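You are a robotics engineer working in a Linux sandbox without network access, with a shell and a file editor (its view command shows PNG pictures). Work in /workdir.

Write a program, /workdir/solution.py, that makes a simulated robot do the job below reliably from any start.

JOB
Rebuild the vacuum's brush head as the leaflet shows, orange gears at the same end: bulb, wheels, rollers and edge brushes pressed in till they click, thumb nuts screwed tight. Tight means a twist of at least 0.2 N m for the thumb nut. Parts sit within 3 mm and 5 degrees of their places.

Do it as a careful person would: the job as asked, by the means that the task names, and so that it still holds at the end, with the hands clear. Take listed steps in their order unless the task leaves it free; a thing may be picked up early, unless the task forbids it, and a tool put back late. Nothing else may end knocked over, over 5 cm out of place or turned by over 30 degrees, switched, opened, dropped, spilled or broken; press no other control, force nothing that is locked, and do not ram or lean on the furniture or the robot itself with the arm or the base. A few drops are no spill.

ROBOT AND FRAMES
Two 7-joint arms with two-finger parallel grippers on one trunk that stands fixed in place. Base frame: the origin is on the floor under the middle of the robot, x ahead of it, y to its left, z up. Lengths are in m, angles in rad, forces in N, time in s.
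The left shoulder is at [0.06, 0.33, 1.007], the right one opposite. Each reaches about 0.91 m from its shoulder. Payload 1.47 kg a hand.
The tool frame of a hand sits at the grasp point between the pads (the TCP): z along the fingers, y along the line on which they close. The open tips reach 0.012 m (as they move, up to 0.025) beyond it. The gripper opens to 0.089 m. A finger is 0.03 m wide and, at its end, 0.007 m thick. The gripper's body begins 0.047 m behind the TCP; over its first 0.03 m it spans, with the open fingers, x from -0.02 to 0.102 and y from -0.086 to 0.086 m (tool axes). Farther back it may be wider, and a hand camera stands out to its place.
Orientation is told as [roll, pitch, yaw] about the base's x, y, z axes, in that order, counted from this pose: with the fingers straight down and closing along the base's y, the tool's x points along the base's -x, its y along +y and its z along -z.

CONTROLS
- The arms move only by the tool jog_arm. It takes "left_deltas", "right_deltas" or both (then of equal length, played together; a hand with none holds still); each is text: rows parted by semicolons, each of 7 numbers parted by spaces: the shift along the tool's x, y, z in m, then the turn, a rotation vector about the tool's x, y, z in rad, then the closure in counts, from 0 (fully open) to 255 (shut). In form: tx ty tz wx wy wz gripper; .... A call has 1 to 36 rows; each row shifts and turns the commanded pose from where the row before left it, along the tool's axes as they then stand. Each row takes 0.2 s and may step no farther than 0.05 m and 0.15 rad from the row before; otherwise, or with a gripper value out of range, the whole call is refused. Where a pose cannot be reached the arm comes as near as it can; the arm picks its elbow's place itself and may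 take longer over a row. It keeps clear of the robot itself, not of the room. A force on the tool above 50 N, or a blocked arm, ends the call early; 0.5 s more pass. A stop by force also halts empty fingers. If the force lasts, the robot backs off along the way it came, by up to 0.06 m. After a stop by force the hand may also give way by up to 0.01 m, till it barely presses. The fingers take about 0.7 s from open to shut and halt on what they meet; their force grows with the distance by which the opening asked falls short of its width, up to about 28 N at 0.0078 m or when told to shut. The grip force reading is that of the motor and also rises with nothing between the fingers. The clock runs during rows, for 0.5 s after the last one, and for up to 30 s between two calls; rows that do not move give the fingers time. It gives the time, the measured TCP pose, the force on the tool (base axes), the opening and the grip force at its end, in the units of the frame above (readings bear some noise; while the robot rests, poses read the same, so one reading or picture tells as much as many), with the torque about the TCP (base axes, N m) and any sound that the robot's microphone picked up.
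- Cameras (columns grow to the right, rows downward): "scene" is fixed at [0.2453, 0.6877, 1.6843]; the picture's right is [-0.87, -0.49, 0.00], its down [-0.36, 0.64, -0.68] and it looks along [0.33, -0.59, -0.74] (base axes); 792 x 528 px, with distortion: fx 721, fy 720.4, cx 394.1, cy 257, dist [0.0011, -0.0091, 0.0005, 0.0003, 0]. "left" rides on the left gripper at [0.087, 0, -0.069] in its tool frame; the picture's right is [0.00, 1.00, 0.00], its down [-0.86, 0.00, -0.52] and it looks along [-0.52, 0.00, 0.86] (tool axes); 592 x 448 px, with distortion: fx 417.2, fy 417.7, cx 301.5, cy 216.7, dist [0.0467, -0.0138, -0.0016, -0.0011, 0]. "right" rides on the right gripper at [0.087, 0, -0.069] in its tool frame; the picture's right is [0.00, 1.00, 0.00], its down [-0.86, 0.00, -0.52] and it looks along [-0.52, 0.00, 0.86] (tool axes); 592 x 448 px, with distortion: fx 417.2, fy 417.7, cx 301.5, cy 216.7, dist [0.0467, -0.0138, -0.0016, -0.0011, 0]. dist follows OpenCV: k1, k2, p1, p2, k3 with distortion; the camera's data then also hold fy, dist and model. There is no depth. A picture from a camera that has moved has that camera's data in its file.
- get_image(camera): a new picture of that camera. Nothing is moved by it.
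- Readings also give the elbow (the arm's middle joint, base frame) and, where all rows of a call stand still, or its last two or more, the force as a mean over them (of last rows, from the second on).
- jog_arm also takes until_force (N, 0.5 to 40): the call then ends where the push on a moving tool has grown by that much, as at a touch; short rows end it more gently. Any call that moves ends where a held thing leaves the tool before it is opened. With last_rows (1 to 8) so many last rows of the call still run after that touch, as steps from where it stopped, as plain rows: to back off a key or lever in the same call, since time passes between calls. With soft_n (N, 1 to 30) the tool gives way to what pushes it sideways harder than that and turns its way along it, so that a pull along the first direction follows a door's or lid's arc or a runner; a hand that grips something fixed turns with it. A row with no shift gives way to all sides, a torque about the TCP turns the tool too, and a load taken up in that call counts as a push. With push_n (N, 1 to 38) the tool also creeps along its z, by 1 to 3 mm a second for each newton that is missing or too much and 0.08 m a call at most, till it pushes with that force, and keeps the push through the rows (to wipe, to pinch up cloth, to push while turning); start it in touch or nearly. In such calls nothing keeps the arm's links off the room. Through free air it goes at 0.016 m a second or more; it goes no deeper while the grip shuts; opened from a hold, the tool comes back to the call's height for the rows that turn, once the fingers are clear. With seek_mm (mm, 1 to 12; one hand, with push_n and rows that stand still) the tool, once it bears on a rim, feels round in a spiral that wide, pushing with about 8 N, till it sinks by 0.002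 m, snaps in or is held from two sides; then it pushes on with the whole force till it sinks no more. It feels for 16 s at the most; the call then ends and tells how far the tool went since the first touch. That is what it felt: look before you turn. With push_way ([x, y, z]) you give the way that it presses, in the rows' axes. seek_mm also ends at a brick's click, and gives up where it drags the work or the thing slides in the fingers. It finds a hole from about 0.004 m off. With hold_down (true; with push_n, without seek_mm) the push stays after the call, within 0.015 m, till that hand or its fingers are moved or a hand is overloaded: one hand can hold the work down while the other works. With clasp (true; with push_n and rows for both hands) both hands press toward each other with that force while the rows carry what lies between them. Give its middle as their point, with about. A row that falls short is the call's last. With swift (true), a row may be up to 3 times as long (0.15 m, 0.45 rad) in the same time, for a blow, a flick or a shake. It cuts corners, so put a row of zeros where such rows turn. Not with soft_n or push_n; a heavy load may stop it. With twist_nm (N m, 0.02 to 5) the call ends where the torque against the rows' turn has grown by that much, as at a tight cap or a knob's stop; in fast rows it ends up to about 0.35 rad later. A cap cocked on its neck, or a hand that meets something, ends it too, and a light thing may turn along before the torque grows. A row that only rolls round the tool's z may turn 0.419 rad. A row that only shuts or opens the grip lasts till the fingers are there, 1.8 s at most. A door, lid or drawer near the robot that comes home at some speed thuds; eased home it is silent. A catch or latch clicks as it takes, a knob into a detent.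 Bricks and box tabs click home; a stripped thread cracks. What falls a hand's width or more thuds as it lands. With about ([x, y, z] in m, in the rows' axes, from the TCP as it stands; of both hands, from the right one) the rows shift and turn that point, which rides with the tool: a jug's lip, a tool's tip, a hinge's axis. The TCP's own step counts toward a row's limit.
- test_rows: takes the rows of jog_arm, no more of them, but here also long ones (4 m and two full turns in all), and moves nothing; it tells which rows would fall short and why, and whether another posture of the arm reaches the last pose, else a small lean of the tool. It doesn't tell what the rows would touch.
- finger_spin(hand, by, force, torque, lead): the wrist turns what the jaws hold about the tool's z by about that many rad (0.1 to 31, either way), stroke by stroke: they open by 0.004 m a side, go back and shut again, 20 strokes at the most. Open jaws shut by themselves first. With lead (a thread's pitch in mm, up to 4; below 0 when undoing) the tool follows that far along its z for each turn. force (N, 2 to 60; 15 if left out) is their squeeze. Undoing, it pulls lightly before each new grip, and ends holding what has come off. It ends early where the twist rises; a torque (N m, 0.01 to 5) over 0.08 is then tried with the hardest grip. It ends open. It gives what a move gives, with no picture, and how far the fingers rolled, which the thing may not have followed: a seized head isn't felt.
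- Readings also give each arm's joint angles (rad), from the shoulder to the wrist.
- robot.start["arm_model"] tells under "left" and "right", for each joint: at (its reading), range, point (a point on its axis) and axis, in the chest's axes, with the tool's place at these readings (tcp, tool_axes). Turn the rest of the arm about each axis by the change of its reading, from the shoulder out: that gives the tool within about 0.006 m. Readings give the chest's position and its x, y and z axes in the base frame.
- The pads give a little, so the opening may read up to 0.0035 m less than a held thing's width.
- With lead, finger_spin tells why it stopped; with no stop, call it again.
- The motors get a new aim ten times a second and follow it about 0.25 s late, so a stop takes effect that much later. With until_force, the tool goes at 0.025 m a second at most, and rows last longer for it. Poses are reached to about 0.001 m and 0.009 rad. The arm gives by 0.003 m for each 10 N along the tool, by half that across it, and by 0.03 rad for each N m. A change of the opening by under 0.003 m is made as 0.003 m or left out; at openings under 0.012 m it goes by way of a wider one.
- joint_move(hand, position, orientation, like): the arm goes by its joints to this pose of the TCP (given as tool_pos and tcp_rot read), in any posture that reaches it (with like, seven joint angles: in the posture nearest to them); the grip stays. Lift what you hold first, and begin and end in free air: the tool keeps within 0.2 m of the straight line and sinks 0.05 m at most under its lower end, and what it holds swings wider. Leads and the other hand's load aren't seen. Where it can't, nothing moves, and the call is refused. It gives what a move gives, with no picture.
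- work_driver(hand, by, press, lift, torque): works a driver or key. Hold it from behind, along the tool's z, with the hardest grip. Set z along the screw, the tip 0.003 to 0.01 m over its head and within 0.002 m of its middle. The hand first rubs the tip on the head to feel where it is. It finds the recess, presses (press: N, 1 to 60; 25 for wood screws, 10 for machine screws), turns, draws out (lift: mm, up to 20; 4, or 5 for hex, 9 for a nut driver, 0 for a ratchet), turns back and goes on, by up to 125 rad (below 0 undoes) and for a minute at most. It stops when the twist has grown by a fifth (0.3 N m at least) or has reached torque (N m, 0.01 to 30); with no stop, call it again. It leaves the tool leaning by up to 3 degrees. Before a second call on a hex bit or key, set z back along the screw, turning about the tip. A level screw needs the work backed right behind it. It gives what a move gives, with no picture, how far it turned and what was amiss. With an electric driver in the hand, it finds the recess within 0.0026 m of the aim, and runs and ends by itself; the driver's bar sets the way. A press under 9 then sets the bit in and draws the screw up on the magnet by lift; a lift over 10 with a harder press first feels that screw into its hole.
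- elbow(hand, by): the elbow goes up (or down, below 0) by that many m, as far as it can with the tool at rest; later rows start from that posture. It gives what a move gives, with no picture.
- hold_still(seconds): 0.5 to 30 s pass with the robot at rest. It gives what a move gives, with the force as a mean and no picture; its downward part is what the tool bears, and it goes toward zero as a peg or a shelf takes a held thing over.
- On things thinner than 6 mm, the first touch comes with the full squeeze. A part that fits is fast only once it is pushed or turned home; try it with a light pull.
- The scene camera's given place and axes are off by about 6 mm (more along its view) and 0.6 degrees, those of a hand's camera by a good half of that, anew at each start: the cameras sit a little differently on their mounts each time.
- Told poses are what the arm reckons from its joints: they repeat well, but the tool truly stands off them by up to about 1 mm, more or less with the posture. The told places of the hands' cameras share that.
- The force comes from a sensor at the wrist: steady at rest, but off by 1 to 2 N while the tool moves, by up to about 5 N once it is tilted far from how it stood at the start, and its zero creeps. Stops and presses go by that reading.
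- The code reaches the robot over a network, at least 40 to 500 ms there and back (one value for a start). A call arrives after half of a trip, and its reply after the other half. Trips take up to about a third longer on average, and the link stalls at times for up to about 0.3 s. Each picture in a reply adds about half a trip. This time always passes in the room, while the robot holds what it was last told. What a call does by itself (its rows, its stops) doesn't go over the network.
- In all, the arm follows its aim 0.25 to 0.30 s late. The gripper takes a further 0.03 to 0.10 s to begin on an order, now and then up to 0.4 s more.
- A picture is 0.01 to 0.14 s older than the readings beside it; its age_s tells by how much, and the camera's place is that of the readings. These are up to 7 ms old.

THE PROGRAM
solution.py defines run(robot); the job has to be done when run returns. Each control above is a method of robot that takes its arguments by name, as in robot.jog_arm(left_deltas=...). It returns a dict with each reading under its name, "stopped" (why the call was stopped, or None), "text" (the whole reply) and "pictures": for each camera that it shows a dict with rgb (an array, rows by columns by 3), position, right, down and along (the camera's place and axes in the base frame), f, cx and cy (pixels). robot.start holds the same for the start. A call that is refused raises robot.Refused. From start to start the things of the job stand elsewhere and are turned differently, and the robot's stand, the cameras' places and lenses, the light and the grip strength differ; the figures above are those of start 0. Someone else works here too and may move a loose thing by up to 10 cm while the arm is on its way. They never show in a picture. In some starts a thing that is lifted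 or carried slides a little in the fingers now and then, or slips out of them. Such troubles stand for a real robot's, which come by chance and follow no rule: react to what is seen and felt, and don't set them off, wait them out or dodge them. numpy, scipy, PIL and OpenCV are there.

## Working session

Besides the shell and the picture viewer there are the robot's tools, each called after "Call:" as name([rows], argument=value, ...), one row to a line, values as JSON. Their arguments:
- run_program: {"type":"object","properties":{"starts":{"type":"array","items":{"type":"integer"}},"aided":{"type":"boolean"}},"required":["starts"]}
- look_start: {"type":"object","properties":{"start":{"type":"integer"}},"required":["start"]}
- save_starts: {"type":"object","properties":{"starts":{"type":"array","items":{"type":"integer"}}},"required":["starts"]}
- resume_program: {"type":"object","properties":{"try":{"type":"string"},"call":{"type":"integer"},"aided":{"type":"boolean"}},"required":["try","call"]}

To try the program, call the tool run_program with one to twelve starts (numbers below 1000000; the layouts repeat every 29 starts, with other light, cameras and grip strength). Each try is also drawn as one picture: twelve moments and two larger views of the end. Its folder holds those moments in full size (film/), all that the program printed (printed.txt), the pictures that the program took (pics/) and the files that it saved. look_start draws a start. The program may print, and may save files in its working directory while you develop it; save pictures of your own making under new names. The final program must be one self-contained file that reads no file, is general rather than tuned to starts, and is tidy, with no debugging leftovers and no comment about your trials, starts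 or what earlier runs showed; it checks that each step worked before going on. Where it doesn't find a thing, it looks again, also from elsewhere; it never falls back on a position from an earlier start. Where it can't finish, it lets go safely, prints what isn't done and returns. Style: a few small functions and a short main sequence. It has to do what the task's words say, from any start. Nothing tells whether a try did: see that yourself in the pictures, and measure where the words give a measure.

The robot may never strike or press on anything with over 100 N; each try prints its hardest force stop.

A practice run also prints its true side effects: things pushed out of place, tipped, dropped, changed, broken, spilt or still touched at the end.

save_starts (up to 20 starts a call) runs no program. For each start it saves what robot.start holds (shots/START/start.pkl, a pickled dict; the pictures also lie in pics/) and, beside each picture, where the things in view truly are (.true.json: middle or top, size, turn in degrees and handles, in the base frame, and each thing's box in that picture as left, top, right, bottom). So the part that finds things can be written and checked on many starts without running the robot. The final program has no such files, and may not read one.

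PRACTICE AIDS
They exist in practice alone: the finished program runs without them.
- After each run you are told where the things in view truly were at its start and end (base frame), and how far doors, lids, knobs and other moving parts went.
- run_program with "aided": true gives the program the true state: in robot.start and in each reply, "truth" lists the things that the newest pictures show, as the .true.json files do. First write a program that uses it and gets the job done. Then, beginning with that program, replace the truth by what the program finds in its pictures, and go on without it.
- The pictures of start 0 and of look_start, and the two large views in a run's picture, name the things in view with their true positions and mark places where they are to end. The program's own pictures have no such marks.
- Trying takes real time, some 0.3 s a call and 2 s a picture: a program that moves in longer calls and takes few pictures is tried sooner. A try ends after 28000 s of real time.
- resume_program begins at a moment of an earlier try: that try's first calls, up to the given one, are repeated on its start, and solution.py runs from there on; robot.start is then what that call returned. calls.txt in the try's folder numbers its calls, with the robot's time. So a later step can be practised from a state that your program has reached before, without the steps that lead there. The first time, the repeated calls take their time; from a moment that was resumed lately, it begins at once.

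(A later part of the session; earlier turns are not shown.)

```bash
cd /workdir; ls; wc -l src/*; cat dev/build.sh; cat dev/logwrap.py
```

```text
dev
pics
runs
shots
solution.py
src
start0
view
  233 src/a_geom.py
  150 src/b_things.py
  231 src/c_view.py
  143 src/d_arm.py
  300 src/e_bench.py
  116 src/f_drag.py
  507 src/g_parts.py
 1680 total
#!/bin/bash
# build.sh [extra files...]: dev build of solution.py with call logging;  build.sh final: the plain one
cd /workdir
if [ "$1" = final ]; then cat src/*.py > solution.py; else cat src/*.py dev/tr.py "$@" dev/logwrap.py > solution.py; fi
python3 -c "import ast;ast.parse(open('/workdir/solution.py').read())" && wc -l solution.py


# ---- development only: log every call
import pickle as _pk, time as _tm, builtins as _bi
_tf = []; GUARD = 7500
def trace(*a):
    if not _tf: _tf.append(open('trace.txt', 'w'))
    _bi.print(*a, file=_tf[0], flush=True)
def print(*a):
    trace(*a); _bi.print(*a)
class _Log:
    def __init__(s, r):
        s._r = r; s.start = r.start; s.Refused = r.Refused; s._n = 0; s._f = open('log.pkl', 'wb'); s._t = _tm.time()
        _pk.dump(('start', {}, s._pack(r.start)), s._f)
    def _pack(s, r):
        r = dict(r); P = {}
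        for k, p in (r.get('pictures') or {}).items():
            P[k] = {**p, 'rgb': cv2.imencode('.png', p['rgb'])[1]}
        r['pictures'] = P
        return r
    def __getattr__(s, name):
        def call(**k):
            if _tm.time() - s._t > GUARD: _bi.print('DEV GUARD'); raise SystemExit
            if s.__dict__.get('_last') == 'get_image': snap(s._n)
            s._last = name; r = getattr(s._r, name)(**k); s._n += 1
            _pk.dump((name, k, s._pack(r)), s._f); s._f.flush()
            h = k.get('hand') or k.get('camera') or ('left' if 'left_deltas' in k else 'right')
            if name == 'get_image': _TRUTH[0] = r.get('truth'); trace('  #%d pic %s  real %.0f' % (s._n, h, _tm.time() - s._t)); return r
            ex = [(a, b) for a, b in r.items() if not a.startswith(('left_', 'right_', 'chest', 'text', 'truth', 'stopped', 'pictures', 'arm_model')) and a != 't' and 'allow' not in a]
            g = lambda n: r.get(h + '_' + n)
            if g('tool_pos') is None: trace('  #%d %s' % (s._n, name), r.get('text')); return r
            trace('  #%d t%.0f %s %s' % (s._n, r['t'], name[:5], h[0].upper()), {a: b for a, b in k.items() if 'deltas' not in a and a not in ('hand', 'position', 'orientation', 'like', 'push_way')} or '',
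                  np.round(np.array(g('tool_pos')) * 1e3 - [0, 0, 750], 1).tolist(), np.round(np.degrees(g('tcp_rot')), 1).tolist(), 'F', g('wrist_force'), 'T', g('ft_torque'), 'w%.1f' % (g('gripper_width') * 1e3), 'f%.0f' % g('finger_force'),
                  'q3 %.2f' % g('joint angles')[2] if abs(g('joint angles')[2]) > 0.4 else '', (r['stopped'] or '').replace('the force on the tool changed by as much as was asked','FORCE').replace('stopped in ','')[:70], ex or '')
            return r
        return call
_run = run
def run(robot):
    _START[0] = robot.start; _run(_Log(robot))
```

```bash
cd /workdir; cat src/a_geom.py src/b_things.py
```

```text
import functools
import itertools
from collections import namedtuple

import cv2
import numpy as np
from scipy.spatial import KDTree
from scipy.spatial.transform import Rotation

MM = 1e-3
TABLE = 0.75                                 # height of the table top
DOWN = np.diag([-1.0, 1.0, -1.0, 1.0])       # a hand with its fingers straight down
X, Y, Z = range(3)


class Trouble(Exception):
    """A step did not work out."""


# ---------------------------------------------------------------- poses (4 x 4, metres)

def shift(x=0.0, y=0.0, z=0.0):
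    pose = np.eye(4)
    pose[:3, 3] = x, y, z
    return pose


def turn(x=0.0, y=0.0, z=0.0):
    pose = np.eye(4)
    pose[:3, :3] = cv2.Rodrigues(np.array([x, y, z], float))[0]
    return pose


def at(x=0.0, y=0.0, z=0.0, yaw=0.0):
    """A pose from millimetres and degrees."""
    return shift(x * MM, y * MM, z * MM) @ turn(z=np.radians(yaw))


def nudge(pose, step):
    """A pose shifted, and turned about its own origin, along the axes that it is given in."""
    return shift(*pose[:3, 3] + step[:3]) @ turn(*step[3:]) @ shift(*-pose[:3, 3]) @ pose


def steps(pose):
    return np.r_[pose[:3, 3], Rotation.from_matrix(pose[:3, :3]).as_rotvec()]


def inv(pose):
    return np.linalg.inv(pose)


def carry(pose, points):
    return np.asarray(points) @ pose[:3, :3].T + pose[:3, 3]


def yaw_of(pose):
    return np.arctan2(pose[1, 0], pose[0, 0])


def raised(pose, by):
    return shift(z=by) @ pose


def backed(hand, by):
    return hand @ shift(z=-by)


def attitude_of(pose):
    return shift(*-pose[:3, 3]) @ pose


def apart(a, b):
    """The distance and the angle between two poses."""
    return np.linalg.norm(steps(inv(a) @ b).reshape(2, 3), axis=1)


def wrap(angle):
    return (angle + np.pi) % (2 * np.pi) - np.pi


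def unit(vectors):
    return vectors / np.maximum(np.linalg.norm(vectors, axis=-1, keepdims=True), 1e-12)


def best(results):
    """The result with the highest score, which is the first item of each."""
    return max(results, key=lambda result: result[0], default=None)


# ---------------------------------------------------------------- shapes (given in mm)

def box(x, y, z):
    """A box from three ranges; a single number means that far to either side."""
    return [("box", np.array([(-r, r) if np.isscalar(r) else sorted(r) for r in (x, y, z)]).T * MM)]


def rod(axis, span, radius, centre=(0, 0, 0), rims=True):
    span = (-span, span) if np.isscalar(span) else span
    middle = np.array(centre, float)
    middle[axis] = np.mean(span)
    return [("rod", (axis, middle * MM, radius * MM, np.ptp(span) / 2 * MM, rims))]


def ball(centre, radius):
    return [("ball", (np.array(centre) * MM, radius * MM))]


def pocket(x, y, half_x, half_y, z, wall):
    """Four walls round an opening."""
    return [solid for s in (-1, 1) for solid in
            box((x + s * half_x, x + s * (half_x + wall)), (y - half_y - wall, y + half_y + wall), z)
            + box((x - half_x, x + half_x), (y + s * half_y, y + s * (half_y + wall)), z)]


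def forks(x, y, apart, half_y, notch, z):
    """Two notched plates for an axle; z is their foot, the notch's floor and their top."""
    return [solid for px in (x - apart, x + apart) for solid in
            box((px - 1.5, px + 1.5), (y - half_y, y + half_y), z[:2])
            + box((px - 1.5, px + 1.5), (y - half_y, y - notch), z[1:])
            + box((px - 1.5, px + 1.5), (y + notch, y + half_y), z[1:])]


def spread(length, pitch):
    count = max(int(length / pitch + 0.637), 1)
    return (np.arange(count) + 0.5) / count


class Shape:
    """Boxes, rods and balls: gives points on their outlines and tells what they hide."""

    def __init__(self, solids, pitch=2.0):
        self.pitch = pitch * MM
        self.boxes = np.array([s for kind, s in solids if kind == "box"]).reshape(-1, 2, 3)
        self.rods = [s for kind, s in solids if kind == "rod"]
        self.balls = [s for kind, s in solids if kind == "ball"]
        edges = [np.zeros((0, 6))] + [self.box_edges(*b) for b in self.boxes]
        self.edges = np.vstack(edges + [self.rod_rims(*r[:4]) for r in self.rods if r[4]])
        self.skin = np.unique(np.vstack([self.outline(eye)[:, :3] for eye in np.r_[np.eye(3), 1 - np.eye(3), [[1, 1, -1]]]]), axis=0)
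        self.radius, self.low, self.high = np.linalg.norm(self.skin, axis=1).max(), self.skin.min(0), self.skin.max(0)

    def box_edges(self, low, high):
        edges = []
        for axis, a, b in itertools.product(range(3), (low, high), (low, high)):
            along = low[axis] + spread(high[axis] - low[axis], self.pitch) * (high[axis] - low[axis])
            edge = np.zeros((len(along), 6))
            edge[:, axis], edge[:, axis + 3] = along, 1
            edge[:, (axis + 1) % 3], edge[:, (axis + 2) % 3] = a[(axis + 1) % 3], b[(axis + 2) % 3]
            sides = np.delete(np.eye(3), axis, 0) * 0.05 * MM
            filled = sum(self.holds(edge[:, :3] + s @ sides) * 1 for s in np.array([[1, 1], [1, -1], [-1, 1], [-1, -1]]))
            edges.append(edge[filled % 2 == 1])         # seams within a flat face don't show
        return np.vstack(edges)

    def holds(self, points):
        return ((points[:, None] > self.boxes[:, 0]) & (points[:, None] < self.boxes[:, 1])).all(2).any(1)

    def circle(self, middle, radius, u, v):
        angle = 2 * np.pi * spread(max(2 * np.pi * radius, 8 * self.pitch), self.pitch)[:, None]
        return np.c_[middle + radius * (np.cos(angle) * u + np.sin(angle) * v), np.cos(angle) * v - np.sin(angle) * u]

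    def rod_rims(self, axis, middle, radius, half):
        along, u, v = np.roll(np.eye(3), -axis, 0)
        return np.vstack([self.circle(middle + s * half * along, radius, u, v) for s in (-1, 1)])

    def outline(self, eye):
        """Rows of point and tangent on all edges, with the silhouettes seen from eye."""
        lines = [self.edges]
        for axis, middle, radius, half, _ in self.rods:
            along = np.eye(3)[axis]
            out = (eye - middle) * (1 - along)
            cos = min(radius / max(np.linalg.norm(out), 1e-9), 1)
            line = middle + (2 * spread(2 * half, self.pitch)[:, None] - 1) * half * along
            for side in (-1, 1):
                normal = cos * unit(out) + side * np.sqrt(1 - cos ** 2) * np.cross(along, unit(out))
                lines.append(np.c_[line + radius * normal, np.tile(along, (len(line), 1))])
        for middle, radius in self.balls:
            sight = unit(eye - middle)
            u = unit(np.cross(sight, [0.6, 0.8, 0]))
            lines.append(self.circle(middle, radius, u, np.cross(sight, u)))
        return np.vstack(lines)

    def near(self, points, margin):
        """Which of the points lie within a margin of the shape's bounds."""
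        return ((points > self.low - margin) & (points < self.high + margin)).all(1)

    def distance(self, points):
        """How far each point is from the shape (below 0 inside)."""
        beyond = [np.maximum(self.boxes[:, 0] - points[:, None], points[:, None] - self.boxes[:, 1])]
        for axis, middle, radius, half, _ in self.rods:
            out = np.linalg.norm(np.delete(points - middle, axis, 1), axis=1) - radius
            beyond.append(np.c_[out, np.abs(points - middle)[:, axis] - half, out * 0 - 1][:, None])
        for middle, radius in self.balls:
            beyond.append(np.c_[np.linalg.norm(points - middle, axis=1) - radius, -np.ones((len(points), 2))][:, None])
        beyond = np.hstack(beyond)
        return (np.linalg.norm(np.maximum(beyond, 0), axis=2) + np.minimum(beyond.max(2), 0)).min(1)

    def hides(self, points, eye):
        """Which of the points lie behind the shape, seen from eye."""
        skin, ray = 0.1 * MM, eye - points + 1e-9

        def slab(low, high, start, way):
            a, b = (low - start) / way, (high - start) / way
            return np.minimum(a, b), np.maximum(a, b)

        def round_span(start, way, radius):
            a, b = (way * way).sum(1), (start * way).sum(1)
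            gap = b * b - a * ((start * start).sum(1) - radius ** 2)
            root = np.sqrt(np.abs(gap)) * np.sign(gap)
            return (-b - root) / a, (-b + root) / a

        enter, leave = slab(self.boxes[:, 0] + skin, self.boxes[:, 1] - skin, points[:, None], ray[:, None])
        hidden = (np.maximum(enter.max(2), 0) < np.minimum(leave.min(2), 1)).any(1)
        for axis, middle, radius, half, _ in self.rods:
            across, start = 1 - np.eye(3)[axis], points - middle
            a, b = round_span(start * across, ray * across, radius - skin)
            c, d = slab(skin - half, half - skin, start[:, axis], ray[:, axis])
            hidden |= np.maximum(np.maximum(a, c), 0) < np.minimum(np.minimum(b, d), 1)
        for middle, radius in self.balls:
            a, b = round_span(points - middle, ray, radius - skin)
            hidden |= np.maximum(a, 0) < b
        return hidden


def gap(shape, pose, things, enough=0.0):
    """The least distance from a shape to any of the things, told up to 12 mm, and no further down than enough."""
    least = 0.012
    for thing in things:
        relative = inv(pose) @ thing.pose
        if least < enough or not shape.near(relative[None, :3, 3], thing.shape.radius + least).any():
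            continue
        for solid, points in (shape, carry(relative, thing.shape.skin)), (thing.shape, carry(inv(relative), shape.skin)):
            near = points[solid.near(points, least)]
            least = min(solid.distance(near).min(), least) if len(near) else least
    return least


# ---------------------------------------------------------------- the things of the job
# Millimetres. In the shell, x runs to the gears' end, y to the rear wheels and z up.

def mirrored(half):
    return half(-1) + half(1)


def tray(half_x, half_y):
    return box(half_x, half_y, (0, 4)) + pocket(0, 0, half_x - 3, half_y - 3, (4, 11.3), 3)


SHELL = (box(140, 95, (0, 4.2)) + box(140, (92, 95), (4, 44)) + pocket(-50, 30, 30.8, 1.6, (4, 15), 2.6)
         + pocket(50, 26, 36.3, 19.3, (4, 18), 2.6) + box((13.7, 86.3), (6.7, 45.3), (4, 8)) + rod(Z, (4, 13.6), 8.9, (0, -69, 0))
         + forks(102, -1.1, 7.5, 7.7, 3.25, (4, 22, 31.6))
         + mirrored(lambda s: box((s * 137, s * 140), 95, (4, 44)) + box((s * 46.4, s * 140), (-95, -92), (4, 44))
                    + box((s * 46.4, s * 55), (-87.8, -84.8), (4, 44)) + box((s * 52.2, s * 55), (-95, -84.8), (4, 44))
                    + box((s * 140, s * 144), 93, (6, 19.6)) + pocket(s * 119, -33, 7, 14, (4, 20), 2.6)
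                    + forks(s * 115, 67, 9.5, 7.7, 3.25, (4, 39.4, 48.3))
                    + rod(Z, (4, 44), 7.2, (s * 50, 73, 0)) + rod(Z, (44, 59), 3.1, (s * 50, 73, 0))))
DRIVE_TRAY = (tray(125, 165) + pocket(72.5, 10, 30.6, 1.4, (4, 12.4), 2.8) + pocket(47.5, 62, 52, 2, (4, 12.4), 2.8)
              + pocket(38.5, 128.5, 35.3, 18.7, (4, 12.4), 2.8) + rod(Z, (4, 11.4), 8.9, (-17.5, 0, 0))
              + forks(-22.5, -64.6, 7.5, 7.5, 3.2, (4, 20.5, 26.4))
              + mirrored(lambda s: pocket(65 + s * 27.5, -55, 6.5, 13.5, (4, 12.4), 2.8)
                         + forks(40 + s * 37.5, -124.6, 9.4, 7.6, 3.2, (4, 26.2, 32.6))
                         + box((-93, -77), (s * 114.3, s * 117.3), (4, 24))))
SOLE_TRAY = (tray(152.5, 165) + pocket(0, -72, 61.2, 2.7, (4, 12.2), 2.4)
             + mirrored(lambda s: forks(s * 105, -80, 14.3, 6, 2.8, (4, 13.7, 18.9))
                        + box((s * 76, s * 84), (-25, 141), (4, 12))))
PLATE = (box(140.2, (-95.2, -54.9), (0, 3)) + box(140.2, (-11.1, 41.2), (0, 3)) + box(97.2, (41, 69.8), (0, 3))
         + box(97.2, (76.3, 95.2), (0, 3)) + box(46.8, (41, 95.2), (0, 3)) + pocket(0, 3, 60.8, 2.7, (3, 13), 2.9)
         + mirrored(lambda s: box((s * 110.9, s * 140.2), (-95.2, 41.2), (0, 3)) + box((s * 53.2, s * 97.2), (41, 95.2), (0, 3))
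                    + pocket(s * 127, -33.1, 7.1, 15.6, (3, 12.2), 2.9) + forks(s * 75, -75, 14.5, 6.4, 2.8, (3, 10.4, 16.6))))
BOARD = box(30, 1, 18.7) + box(3.5, 3, (-1, 5)) + mirrored(lambda s: box((s * 15, s * 25), 2.8, (-5, 6)))
BULB = rod(Z, (1, 8.8), 7.2, rims=False) + ball((0, 0, 8.8), 7.2) + ball((0, 0, 1), 7.2) + rod(Z, (-16, -5), 5)
IDLER = rod(X, 5.2, 15.1) + rod(X, 11.8, 2.4)
BLOCK = box(6.1, 13.1, (-20, 10.2)) + mirrored(lambda s: box(6.1, (s * 4.8, s * 13.1), (10.2, 20)))
MOTOR = rod(X, (-35, -27.3), 18.3) + rod(X, (-27.3, 34.6), 18.1) + rod(X, (34.6, 45.4), 2) + rod(X, (45.4, 56), 9.6)
LENS = box(51.2, 1.6, 20)
ROLL = rod(X, (-108, 108.7), 16.3) + rod(X, 123.5, 3.7)
WHEEL = rod(X, 6.6, 22.4) + rod(X, 7, 12.8) + rod(X, 12.8, 2.5)
NUT = rod(Z, 6, 13) + rod(Z, (5.9, 6.05), 2.6)
ROLLER = rod(X, 11.9, 8.2) + rod(X, 17.8, 1.8, rims=False)
SQUEEGEE = box(59.8, 2, 10.5)
BRUSH = box(5.7, 14.7, (-9.3, 6.3)) + box(3.8, 12.6, (6.3, 9.7))

# Each thing's main colours, as the logarithms of red and of blue over green.
HUES = {"shell": (-0.23, -0.28), "drive tray": (-0.12, 0.17), "sole tray": (0.21, -0.31), "circuit board": (-0.42, -0.33),
        "bulb": (0.06, -0.05), "idler gear": (0.1, -0.14), "bearing block": (0.1, -0.14), "motor": ((0.12, -0.14), (0.67, -0.9)),
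        "lens": (0.3, -0.7), "brush roll": (0.36, -0.44), "rear wheel": (0.06, -0.03), "sole plate": (0.11, -0.11),
        "thumb nut": (0.14, -0.16), "front roller": (-0.33, 0.33), "squeegee": (0.94, -0.28), "edge brush": (0.6, -0.68)}

# Marks that tell a part's ends apart: a point inside it, the way from there to its face, and whether that is orange.
MARKS = {"brush roll": np.array([(103, 0, 0, 0, 17 * np.cos(angle), 17 * np.sin(angle), 1) for angle in np.arange(12) * np.pi / 6]),
         "edge brush": np.array([(0, y, 3, *way, way[2] <= 0) for y in (-7, 0, 7) for way in ((0, 0, 6.7), (0, 0, -12.3), (5.7, 0, 0), (-5.7, 0, 0))])}


class Frame:
    """A pose that rides on another frame, or stands by itself. What is loose lies flat on a floor, in any turn."""

    def __init__(self, base=None, local=np.eye(4), loose=False):
        self.base, self.local, self.loose = base, local, loose

    @property
    def ground(self):
        return np.eye(4) if self.base is None else self.base.pose

    @property
    def pose(self):
        return self.ground @ self.local

    def put(self, pose, base):
        self.base = base
        self.local = inv(self.ground) @ pose

    def rides_on(self, frame):
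        return self is frame or (self.base is not None and self.base.rides_on(frame))


class Thing(Frame):
    """A frame with a shape, the turns about z that leave it the same, and the attitudes in which it may lie loose."""

    def __init__(self, name, solids, base, local=np.eye(4), turns=(0,), rests=(), loose=False):
        super().__init__(base, local, loose)
        self.name, self.shape, self.rests = name, Shape(solids), [turn(), *rests]
        self.turns = [at(yaw=yaw) for yaw in turns]
        self.sure = 0.5 if len(turns) > 2 else 0.37        # the support from which it counts as seen

    @property
    def points(self):
        return carry(self.pose, self.shape.skin)


# The fingers close along that axis of the part, on that width, with their tips at that height over the spot.
Grip = namedtuple("Grip", "axis width tips spot", defaults=[(0, 0, 0)])


class Part(Thing):
    """A thing with its seat and the grips that take it there.

    For a part that lies astray there are further grips, the rolls about x that leave it the same,
    and the attitudes in which it stays standing when it is let go.
    """

    def __init__(self, name, solids, base, local, seat, grips, odd_grips=(), rolls=(0,), stands=(turn(),), clicks=False,
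                 turns=(0, 180), **options):
        super().__init__(name, solids, base, local, turns, **options)
        self.seat, self.grips, self.odd_grips, self.stands, self.clicks = seat, grips, list(odd_grips), stands, clicks
        self.plan, self.misses = None, []                   # how it was last taken up, and the hand poses that missed it
        self.alike = np.array([same @ turn(x=np.radians(roll)) for same in self.turns for roll in rolls])


def parts_in_order(shell, drive, sole):
    """The parts in the order of the leaflet's steps."""
    both, any_angle = (1, -1), range(0, 360, 20)

    def ends(axis, width, tips, x):
        return [Grip(axis, width, tips, (s * x, 0, 0)) for s in both]

    plate = Part("sole plate", PLATE, sole, at(0, 58, 12.3), Frame(shell, at(z=44)), [Grip(Y, 11.2, 1.5, (0, 3, 3))],
                 turns=[0], stands=(), loose=True)
    return [
        Part("circuit board", BOARD, drive, at(72.5, 10, 23), Frame(shell, at(-50, 30, 23)), [Grip(Y, 6, -5)],
             [Grip(X, 60, -1.5, (0, 0, -8)), *ends(Z, 37.4, -1.5, 29)], turns=[0], stands=()),
        Part("bulb", BULB, drive, at(-17.5, 0, 20.2), Frame(shell, at(0, -69, 20.2)), [Grip(Y, 14.2, -4.5), Grip(Y, 14.2, -2, (0, 0, 4))],
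             [Grip(Y, 10, -3, (0, 0, -19))], turns=any_angle, stands=(), clicks=True),
        Part("idler gear", IDLER, drive, at(-22.5, -64.6, 23), Frame(shell, at(102, -1.1, 27.5)), [Grip(Y, 30, -10), Grip(Y, 30, -3)],
             [Grip(X, 10.4, 4)], rolls=any_angle),
        *[Part("bearing block", BLOCK, drive, at(65 + s * 27.5, -55, 24.1), Frame(shell, at(s * 119, -33, 24.2)),
               [Grip(Y, 26.2, 0), Grip(X, 12.2, 11.8)],
               [Grip(axis, width, -1, (0, 0, z)) for axis, width in ((Y, 26.2), (X, 12.2)) for z in (8, -8)]) for s in both],
        Part("motor", MOTOR, drive, at(38.5, 128.5, 22), Frame(shell, at(50, 27, 26)), [Grip(Y, 36.2, -6.5)],
             ends(Y, 36.2, -4, 18), turns=[0], rolls=any_angle),
        Part("lens", LENS, drive, at(47.5, 62, 24.1), Frame(shell, at(0, -90, 24.2)), [Grip(Y, 3.2, 3)],
             [*ends(Z, 40, -0.5, 40), *ends(Y, 3.2, 0, 35)], rolls=(0, 180), stands=()),
        Part("brush roll", ROLL, drive, at(-85, 0, 27.8, 90), Frame(shell, at(0, -33, 39)), [Grip(Y, 34.5, -11)],
             [Grip(Y, 34.5, -4), *ends(Y, 34.5, -4, 35)], turns=[0], rolls=any_angle),
        *[Part("rear wheel", WHEEL, drive, at(40 + s * 37.5, -124.6, 28.9), Frame(shell, at(s * 115, 67, 42.5)),
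               [Grip(X, 13.6, 8)], [Grip(Y, 44.8, -4)], rolls=any_angle, clicks=True) for s in both],
        plate,
        *[Part("thumb nut", NUT, sole, at(z=10.2), Frame(shell, at(s * 50, 73, 54.5)), [Grip(Y, 26, -4.5)],
               [Grip(Y, 26, 0, (0, 0, 2))], turns=any_angle, rolls=(0, 180), loose=True) for s in both],
        *[Part("front roller", ROLLER, sole, at(s * 105, -80, 15.8), Frame(plate, at(s * 75, -75, 12.2)),
               [Grip(Y, 16.4, -7), Grip(Y, 16.4, -2)], rolls=any_angle, clicks=True) for s in both],
        Part("squeegee", SQUEEGEE, sole, at(0, -72, 14.3), Frame(plate, at(0, 3, 13.5)), [Grip(Y, 4, 1.5)],
             [*ends(Z, 21, -0.9, 42), *ends(Y, 4, 0, 40)], rolls=(0, 180), stands=()),
        *[Part("edge brush", BRUSH, sole, at(z=13.3), Frame(plate, at(s * 127, -33.1, 12.3)),
               [Grip(Y, 29.4, 1), Grip(X, 11.4, 1), Grip(Y, 29.4, 0, (0, 0, 3))], [Grip(X, 11.4, -3), Grip(Z, 19, -3)],
               rests=[turn(y=np.pi / 2)], stands=[turn(y=-0.26)], loose=True, clicks=True) for s in both]]
```

```bash
cd /workdir; cat src/c_view.py src/d_arm.py
```

```text
# ---------------------------------------------------------------- pictures and model fitting

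MOUNT = np.array([[0, -0.856, -0.517, 0.0867],       # a hand's camera in its tool frame
                  [1, 0, 0, 0],
                  [0, -0.517, 0.856, -0.0692],
                  [0, 0, 0, 1.0]])


def tip_reach(opening):
    """How far the finger tips stand beyond the TCP."""
    return np.interp(opening, [0, 0.02, 0.04, 0.06, 0.075, 0.089], [0.025, 0.0249, 0.0237, 0.0209, 0.0173, 0.012])


@functools.cache
def hand_shape(opening_mm, grown=0):
    """The fingers, the gripper with its camera and the wrist, in the tool frame."""
    inner, tip = opening_mm / 2 - grown, tip_reach(opening_mm * MM) / MM + grown
    sections = [(15.5, 7, 0, 38), (12, 14, 9.5, 38), (16, 17, 38, 80), (9, 30, 50, 58), (9, 50, 58, 80)]
    fingers = mirrored(lambda s: [solid for wide, thick, start, end in sections for solid in
                                  box(wide + grown, (s * inner, s * (inner + thick + 2 * grown)), (tip - end, tip - start))])
    body = box((-20, 50), max(60, inner + 42), (-77, -47)) + box((50, 102), 50, (-95, -47)) + rod(Z, (-250, -77), 48)
    return Shape(fingers) if grown else Shape(fingers + body, pitch=3)


class View:
    """A picture with its camera's lens and pose, and the hand that is in the way."""

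    def __init__(self, picture, mount, tool, opening):
        self.focal = np.array([picture["f"], picture.get("fy", picture["f"])])
        self.centre = np.array([picture["cx"], picture["cy"]])
        self.dist = np.array(picture.get("dist", np.zeros(5)), float)
        self.mount, self.tool, self.fingers = mount, tool, hand_shape(round(opening / MM), grown=1)
        tones = np.log(cv2.GaussianBlur(picture["rgb"].astype(np.float32), (0, 0), 0.8) + 12)
        grey = tones.mean(2, keepdims=True)
        self.tones = np.dstack([grey, cv2.GaussianBlur(tones - grey, (0, 0), 0.7) * 1.3])
        dx, dy = (cv2.Sobel(self.tones, cv2.CV_32F, *order, scale=1 / 8) for order in ((1, 0), (0, 1)))
        strength = (dx * dx + dy * dy).sum(2, keepdims=True) + 0.04 ** 2
        self.grain = np.dstack([(dx * dx - dy * dy).sum(2), 2 * (dx * dy).sum(2)]) / strength
        self.hues, self.gates = (tones - tones[..., 1:2])[..., ::2], {}

    def gate(self, thing):
        """Where the picture has a thing's colour, or is right next to it (0 to 1)."""
        if thing.name not in self.gates:
            hues = np.float32(HUES[thing.name]).reshape(-1, 2)
            off = np.min([np.linalg.norm(self.hues - hue, axis=2) / (0.13 + 0.2 * np.linalg.norm(hue)) for hue in hues], axis=0)
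            fringe = 2 + int((0.004 if thing.name == "edge brush" else 0.001) / self.pixel_size(thing.pose[:3, 3]))
            self.gates[thing.name] = cv2.dilate((2 - off).clip(0, 1), np.ones((2 * fringe + 1,) * 2))
        return self.gates[thing.name]

    @property
    def camera(self):
        return self.tool @ self.mount.local

    def pixels(self, points):
        x, y, z = carry(inv(self.camera), points).T
        x, y = (np.array([x, y]) / np.maximum(z, 1e-3)).clip(-1.2, 1.2)
        (k1, k2, p1, p2, k3), r = self.dist, x * x + y * y
        radial = 1 + r * (k1 + r * (k2 + r * k3))
        return self.centre + self.focal * np.c_[x * radial + 2 * p1 * x * y + p2 * (r + 2 * x * x),
                                                y * radial + 2 * p2 * x * y + p1 * (r + 2 * y * y)]

    def pixel_size(self, point):
        return np.linalg.norm(point - self.camera[:3, 3], axis=-1) / self.focal[0]

    def outline(self, thing, scene, spacing=3, framed=True):
        """Points so many pixels apart on what is in sight of a thing's outline (in its own frame), with their normals in the picture."""
        pose = thing.pose
        lines = thing.shape.outline((inv(pose) @ self.camera)[:3, 3])
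        lines = lines[np.arange(0, len(lines), max(spacing * self.pixel_size(pose[:3, 3]) / thing.shape.pitch, 1)).astype(int)]
        points = carry(pose, lines[:, :3])
        pixels = self.pixels(points)
        way = self.pixels(carry(pose, lines[:, :3] + lines[:, 3:] * MM)) - pixels
        keep = np.linalg.norm(way, axis=1) * self.pixel_size(points) > 0.3 * MM
        screens = [(other.shape, other.pose) for other in scene]
        if framed:
            keep &= ((pixels > 4) & (pixels < np.array(self.tones.shape[1::-1]) - 5)).all(1)
            screens.append((self.fingers, self.tool))
        for shape, place in screens:
            back = inv(place)
            keep[keep] = ~shape.hides(carry(back, points[keep]), (back @ self.camera)[:3, 3])
        return lines[keep, :3], unit(way[keep, ::-1] * [1, -1])

    def credit(self, thing):
        """A factor on a thing's support, for how far the picture is orange or not where its marks are."""
        if thing.name not in MARKS:
            return 1
        inside, way, orange = np.split(MARKS[thing.name], [3, 6], axis=1)
        facing = (unit(way) @ unit((inv(thing.pose) @ self.camera)[:3, 3])).clip(0.01) ** 2
        red, blue = sample(self.hues, self.pixels(carry(thing.pose, (inside + way) * MM))[None])[0].T
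        return 1.2 - 0.9 * np.average(np.abs(((red - blue - 1) / 0.4).clip(0, 1) - orange[:, 0]), weights=facing)

    def blot_out(self, things):
        """Disregard the edges that these things account for."""
        clear = np.ones(self.grain.shape[:2], np.uint8)
        for _, thing, points, _ in traces([self], things, things):
            for pixel in np.rint(self.pixels(carry(thing.pose, points))).astype(int).tolist():
                cv2.circle(clear, pixel, 3, 0, -1)
        self.grain *= clear[..., None]

    def edge_field(self, things, grid, cell):
        """For eight directions, how much the picture shows an edge of these things' colours at each point of a grid."""
        gate = np.max([self.gate(thing) for thing in things], axis=0)[..., None]
        grain = cv2.GaussianBlur(self.grain * gate, (0, 0), max(0.5 * cell / self.pixel_size(grid.mean((0, 1, 2))), 0.5))
        grain = np.array([sample(grain, self.pixels(layer.reshape(-1, 3)).reshape(*layer.shape[:2], 2)) for layer in grid])
        return np.array([np.rint(grain @ np.float32([40 * np.cos(way), 40 * np.sin(way)])) for way in np.arange(8) * np.pi / 4], np.int16)

    def nearest_edges(self, thing, pixels, normals, reach):
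        """The offset to the likeliest edge along each normal, and how clear that edge is (0 to 1)."""
        offsets = np.arange(-reach - 0.5, reach + 0.6, 0.5)

        def tones(out, aside):
            return sample(self.tones, (pixels + aside * normals[:, ::-1] * [1, -1])[:, None] + (offsets + out)[:, None] * normals[:, None])

        contrast = np.linalg.norm(sum(tones(0.7, aside) - tones(-0.7, aside) for aside in (-1.5, 0, 1.5)), axis=2) / 4.2
        before, middle, after = contrast[:, :-2], contrast[:, 1:-1], contrast[:, 2:]
        clear = (middle >= before) * (middle > after) * middle ** 2 / (middle ** 2 + 0.05 ** 2)
        clear *= sample(self.gate(thing), pixels[:, None] + offsets[1:-1, None] * normals[:, None])
        best = np.arange(len(pixels)), (clear * np.exp(-(offsets[1:-1] / reach) ** 2)).argmax(1)
        bend = np.maximum(2 * middle - before - after, 1e-9)[best]
        return offsets[1:-1][best[1]] + (0.25 * (after - before)[best] / bend).clip(-0.5, 0.5), clear[best]


def sample(image, pixels):
    return cv2.remap(image, pixels.astype(np.float32), None, cv2.INTER_LINEAR)


def doubled(normals):
    """Directions at twice the angle, so that opposite ones are alike; a view's grain is told in this way."""
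    return np.c_[normals[:, 0] ** 2 - normals[:, 1] ** 2, 2 * normals[:, 0] * normals[:, 1]]


def traces(views, shown, scene, **options):
    found = [(view, thing, *view.outline(thing, scene, **options)) for view in views for thing in shown]
    return [trace for trace in found if len(trace[2])]


def support(view, shown, scene, strict=True):
    """How well a picture's edges bear out the outlines of these things: near 0 by chance, 1 at best.

    If strict, the direction in which they do so least counts most, so that one long edge is not enough.
    """
    found, sought = np.zeros((2, 2)), 2.5 * np.eye(2)
    for _, thing, points, normals in traces([view], shown, scene):
        pixels = view.pixels(carry(thing.pose, points))[None]
        votes = (sample(view.grain, pixels)[0] * doubled(normals)).sum(1) * sample(view.gate(thing), pixels)[0]
        found, sought = found + normals.T * votes @ normals, sought + normals.T @ normals
    return np.sort(np.linalg.eigvals(np.linalg.solve(sought, found)).real) @ [0.7, 0.3] if strict else found.trace() / sought.trace()


def fit(views, shown, scene, free, reaches=(4, 3, 2.5, 2, 2)):
    """Move the free frames till the shown things' outlines lie on the pictures' edges.

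    free tells for each frame how far it may be off (in mm and degrees, along the axes of what it rides on).
    """
    stiffness = np.concatenate([np.array(slack) * np.repeat([MM, np.pi / 180], 3) + 1e-6 for slack in free.values()]) ** -2
    moved, outlines = np.zeros(len(stiffness)), traces(views, shown, scene)
    for reach in reaches:
        normal_matrix, pull = np.diag(stiffness), -stiffness * moved
        for view, thing, points, normals in outlines:
            points, camera = carry(thing.pose, points), view.camera
            offsets, clear = view.nearest_edges(thing, view.pixels(points), normals, reach)
            local = carry(inv(camera), points)
            push = np.c_[normals, -(normals * local[:, :2]).sum(1) / local[:, 2]] * view.focal[0] / local[:, 2:] @ camera[:3, :3].T
            slopes = []
            for frame in free:
                sign, axes, pose = (-1, view.tool, camera) if frame is view.mount else (thing.rides_on(frame), frame.ground, frame.pose)
                slopes += [sign * push @ axes[:3, :3], sign * np.cross(points - pose[:3, 3], push) @ axes[:3, :3]]
            slopes, weights = np.hstack(slopes), 0.3 * clear / (1 + (offsets / (0.35 * reach)) ** 2) ** 2
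            normal_matrix += slopes.T @ (slopes * weights[:, None])
            pull += slopes.T @ (weights * offsets)
        step = np.linalg.solve(normal_matrix, pull)
        moved += step
        for frame, part in zip(free, step.reshape(-1, 6)):
            frame.local = nudge(frame.local, part)


def search(views, frame, shown, poses, reach, cell, count, allowed=None):
    """The likeliest poses of a frame: each of these is slid through a grid of cells, by up to reach along the base's axes."""
    origin, start, outlines = poses[0][:3, 3], frame.local, []
    radius = max(np.linalg.norm((thing.pose - frame.pose)[:3, 3]) + thing.shape.radius for thing in shown)
    for pose in poses:
        frame.put(pose, frame.base)
        found = traces(views, shown, shown, spacing=radius / 11 / views[0].pixel_size(origin), framed=max(reach) < 0.03)
        outlines.append(np.vstack([np.zeros((0, 5))] + [
            np.c_[np.full(len(points), views.index(view)), np.rint(np.arctan2(*normals.T[::-1]) * 8 / np.pi) % 8,
                  np.rint((carry(thing.pose, points) - origin) / cell)[:, ::-1]] for view, thing, points, normals in found]).astype(int))
    frame.local, slide = start, np.ceil(np.array(reach[::-1]) / cell).astype(int)
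    low, high = (pick(np.vstack(outlines)[:, 2:], axis=0, initial=0) for pick in (np.min, np.max))

    def cells(first, last):
        return origin + cell * (np.indices(last - first + 1).transpose(1, 2, 3, 0) + first)[..., ::-1]

    fields = [view.edge_field(shown, cells(low - slide, high + slide), cell) for view in views]
    places, (deep, wide, long), barred, peaks = cells(-slide, slide), 2 * slide + 1, -5000, []
    blank = np.zeros((deep, wide, long), np.int16)
    if allowed:
        blank[~allowed(places.reshape(-1, 3)).reshape(blank.shape)] = barred
    for pose, outline in zip(poses, outlines):
        score = blank.copy()
        if allowed:
            score[places[:, 0, 0, 2] + (outline[:, 2].min(initial=0) + 1) * cell < TABLE] = barred
        for view, way, k, j, i in (outline - [0, 0, *low]).tolist():
            score += fields[view][way, k:k + deep, j:j + wide, i:i + long]
        for _ in range(3):
            peak = np.unravel_index(score.argmax(), score.shape)
            peaks.append((score[peak] / (len(outline) + 10), shift(*places[peak] - origin) @ pose))
            score[tuple(slice(max(index - 2, 0), index + 3) for index in peak)] = barred
    return varied(*map(np.array, zip(*peaks)), count, 1.5 * cell, radius)


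def varied(scores, poses, count, least, radius):
    """So many well-scoring poses that are not much alike, and rather not all in one place."""
    chosen = []
    while len(chosen) < count and scores.max() > -1000:
        chosen.append(poses[scores.argmax()])
        distances = np.linalg.norm((poses - chosen[-1])[:, :3, 3], axis=1)
        angles = np.linalg.norm((poses - chosen[-1])[:, :3, :3], axis=(1, 2)) / 2 ** 0.5
        scores = np.where(distances + 0.5 * radius * angles < least, -np.inf, scores * np.where(distances < radius, 0.88, 1))
    return chosen


def swept(pose, sweep, step):
    """A pose turned about the vertical by up to sweep either way, in steps."""
    return [nudge(pose, np.eye(6)[5] * angle) for angle in np.linspace(-sweep, sweep, 2 * int(sweep / step + 0.99) + 1)]


def glide(view, thing, shown, span, sweep, cell, count):
    """The likeliest poses of a thing that may have slid on the level by span, and turned by sweep."""
    return search([view], thing, shown, swept(thing.pose, sweep, 1.5 * cell / thing.shape.radius), (span, span, 0), cell, count)


# ---------------------------------------------------------------- arms

HOVER = TABLE + 0.145        # at this height of the TCP, a held part clears everything on the table


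def hand_pose(point, yaw, lean=(0, 0)):
    """A hand turned by yaw (at pi its camera is on the far side), then leant by a level rotation vector."""
    return shift(*point) @ turn(*lean) @ turn(z=yaw) @ DOWN


def lean_of(pose):
    axis = np.cross([0, 0, -1.0], pose[:3, 2])
    return unit(axis)[:2] * np.arctan2(np.linalg.norm(axis), -pose[2, 2])


class Arm(Frame):
    """One arm with its gripper and camera; as a frame, it is the measured tool pose."""

    def __init__(self, robot, side):
        super().__init__()
        self.robot, self.side, self.sign = robot, side, 1 if side == "left" else -1
        model, chest = robot.start["arm_model"][side], np.array(robot.start["chest position"])
        self.zero, self.limits = np.array(model["at"]), np.array(model["range"])
        self.pivots, self.axes = np.array(model["point"]) + chest, unit(np.array(model["axis"], float))
        self.zero_tool = shift(*(chest + model["tcp"])) @ turn(*Rotation.from_matrix(np.array(model["tool_axes"]).T).as_rotvec())
        self.shoulder = chest + [0.06, self.sign * 0.33, 0]
        self.mount = Frame(local=MOUNT)
        self.home = hand_pose([0.42, self.sign * 0.42, TABLE + 0.23], np.pi)
        self.closure = self.clicks = 0
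        self.note(robot.start)
        self.aim = self.pose

    def note(self, reply):
        self.reply = reply
        self.clicks += "snap" in reply.get("heard", "")
        self.local = shift(*self.read("tool_pos")) @ turn(*Rotation.from_euler("xyz", self.read("tcp_rot")).as_rotvec()) @ DOWN

    def read(self, name):
        return self.reply[f"{self.side}_{name}"]

    def holds(self, width):
        return max(width - 0.005, 0.001) < self.read("gripper_width") < width + 0.004

    def bearing(self, pose):
        return np.arctan2(*(pose[:3, 3] - self.shoulder)[1::-1])

    def heading(self, pose):
        """The hand's yaw, counted so that the wrist's stop is never crossed between two headings."""
        yaw = yaw_of(turn(*-lean_of(pose)) @ pose @ DOWN)
        return self.bearing(pose) + (yaw - self.bearing(pose)) % (2 * np.pi)

    def posture(self, pose):
        """The joint angles for a pose with the elbow up, or None where it is not within easy reach."""
        bearing = self.bearing(pose)
        angles = np.array([-self.sign * bearing, 0.6, 0, 1.5, 0, 0.9, self.sign * (self.heading(pose) - bearing - np.pi)])
        for _ in range(20):
            link, axes, pivots = np.eye(4), [], []
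            for axis, pivot, angle in zip(self.axes, self.pivots, angles - self.zero):
                axes.append(link[:3, :3] @ axis)
                pivots.append(carry(link, pivot))
                link = link @ shift(*pivot) @ turn(*axis * angle) @ shift(*-pivot)
            tool = link @ self.zero_tool
            miss = np.r_[(pose - tool)[:3, 3], steps(pose @ inv(tool))[3:], -angles[2]]
            if np.abs(miss).max() < 1e-3:
                within = (angles > self.limits[:, 0] + 0.1).all() and (angles < self.limits[:, 1] - 0.1).all()
                return angles if within and angles[3] > 0.62 and abs(angles[6]) < 2.8 else None
            slopes = np.vstack([np.cross(axes, tool[:3, 3] - pivots).T, np.transpose(axes), np.eye(7)[2]])
            step = np.linalg.solve(slopes.T @ slopes + 1e-4 * np.eye(7), slopes.T @ miss)
            angles += step / max(1, 2 * np.abs(step).max())
        return None

    def reaches(self, *poses):
        return all(self.posture(pose) is not None for pose in poses)

    def settle(self, pose):
        """Go through free air to a pose, taking the elbow-up posture."""
        try:
            self.note(self.robot.joint_move(hand=self.side, position=pose[:3, 3].tolist(), like=self.posture(pose).tolist(),
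                                            orientation=Rotation.from_matrix((pose @ DOWN)[:3, :3]).as_euler("xyz").tolist()))
            self.aim = self.pose if self.reply["stopped"] else pose
        except self.robot.Refused:
            self.move(pose)

    def between(self, start, goal, pace):
        a, b = (np.r_[pose[:3, 3], self.heading(pose), lean_of(pose)] for pose in (start, goal))
        size = max(np.linalg.norm((b - a)[:3]) / pace, (abs(b[3] - a[3]) + np.linalg.norm((b - a)[4:])) / 0.14)
        return [hand_pose(c[:3], c[3], c[4:]) for c in np.linspace(a, b, int(size + 1.999))[1:]]

    def jog(self, path, **options):
        rows = ";".join(" ".join(f"{x:.6f}" for x in steps(inv(a) @ b)) + f" {self.closure}" for a, b in zip(path, path[1:]))
        self.note(self.robot.jog_arm(**{f"{self.side}_deltas": rows}, **options))
        self.aim = self.pose
        return not self.reply["stopped"] and not any("out of reach" in key for key in self.reply)

    def move(self, *goals, pace=0.045, opening=None, **options):
        """Go through these poses; tells whether the last one was reached without a stop."""
        if opening is not None:
            self.closure = round(255 * np.clip(1 - opening / 0.089, 0, 1))
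        path = [self.aim]
        for goal in goals:
            path += self.between(path[-1], goal, pace)
        path += path * (len(path) == 1)
        if not all(self.jog(path[first:first + 37], **options) for first in range(0, len(path) - 1, 36)):
            return False
        if (apart(path[-1], self.pose) < [0.002, 0.02]).all():      # so small a miss is mostly chance
            self.aim = nudge(path[-1], 0.35 * np.r_[(self.pose - path[-1])[:3, 3], steps(self.pose @ inv(path[-1]))[3:]])
        return True

    def push(self, newtons, *path, **options):
        """Bear down with that force, on the way through these poses and for a moment at the last."""
        path = [self.pose, *path]
        self.jog(path + path[-1:] * 4, push_n=newtons, push_way=(self.pose[:3, :3].T @ [0, 0, -1]).tolist(), **options)

    def ease(self):
        """Take the strain out of the arm after a push."""
        self.push(2, soft_n=1)

    def rise(self, by, pace=0.045):
        return self.move(raised(self.pose, by), pace=pace)

    def travel(self, goal, opening=None):
        """Go up, across and down to a pose; gently, if something is held."""
        path = [raised(pose, max(HOVER - pose[2, 3], 0)) for pose in (self.pose, goal)]
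        free = self.move(*path, goal, opening=opening, pace=0.03 if self.closure == 255 else 0.045)
        if free and apart(self.pose, goal)[0] > 0.003:
            self.move(goal)
        if apart(self.pose, goal)[0] > 0.01:
            raise Trouble(f"the {self.side} arm was stopped on its way: {self.reply['stopped']}")

    def park(self):
        """Go aside; what is held stays over the table."""
        home = shift(x=0.18 * (self.closure == 255)) @ self.home
        if apart(self.aim, home)[0] > 0.01:
            if self.pose[2, 2] < -0.4:
                self.travel(home)
            if abs(self.read("joint angles")[2]) > 0.25 or self.pose[2, 2] > -0.9:
                self.settle(home)

    def look(self):
        picture = self.robot.get_image(camera=self.side)["pictures"][self.side]
        return View(picture, self.mount, self.pose, self.read("gripper_width"))
```

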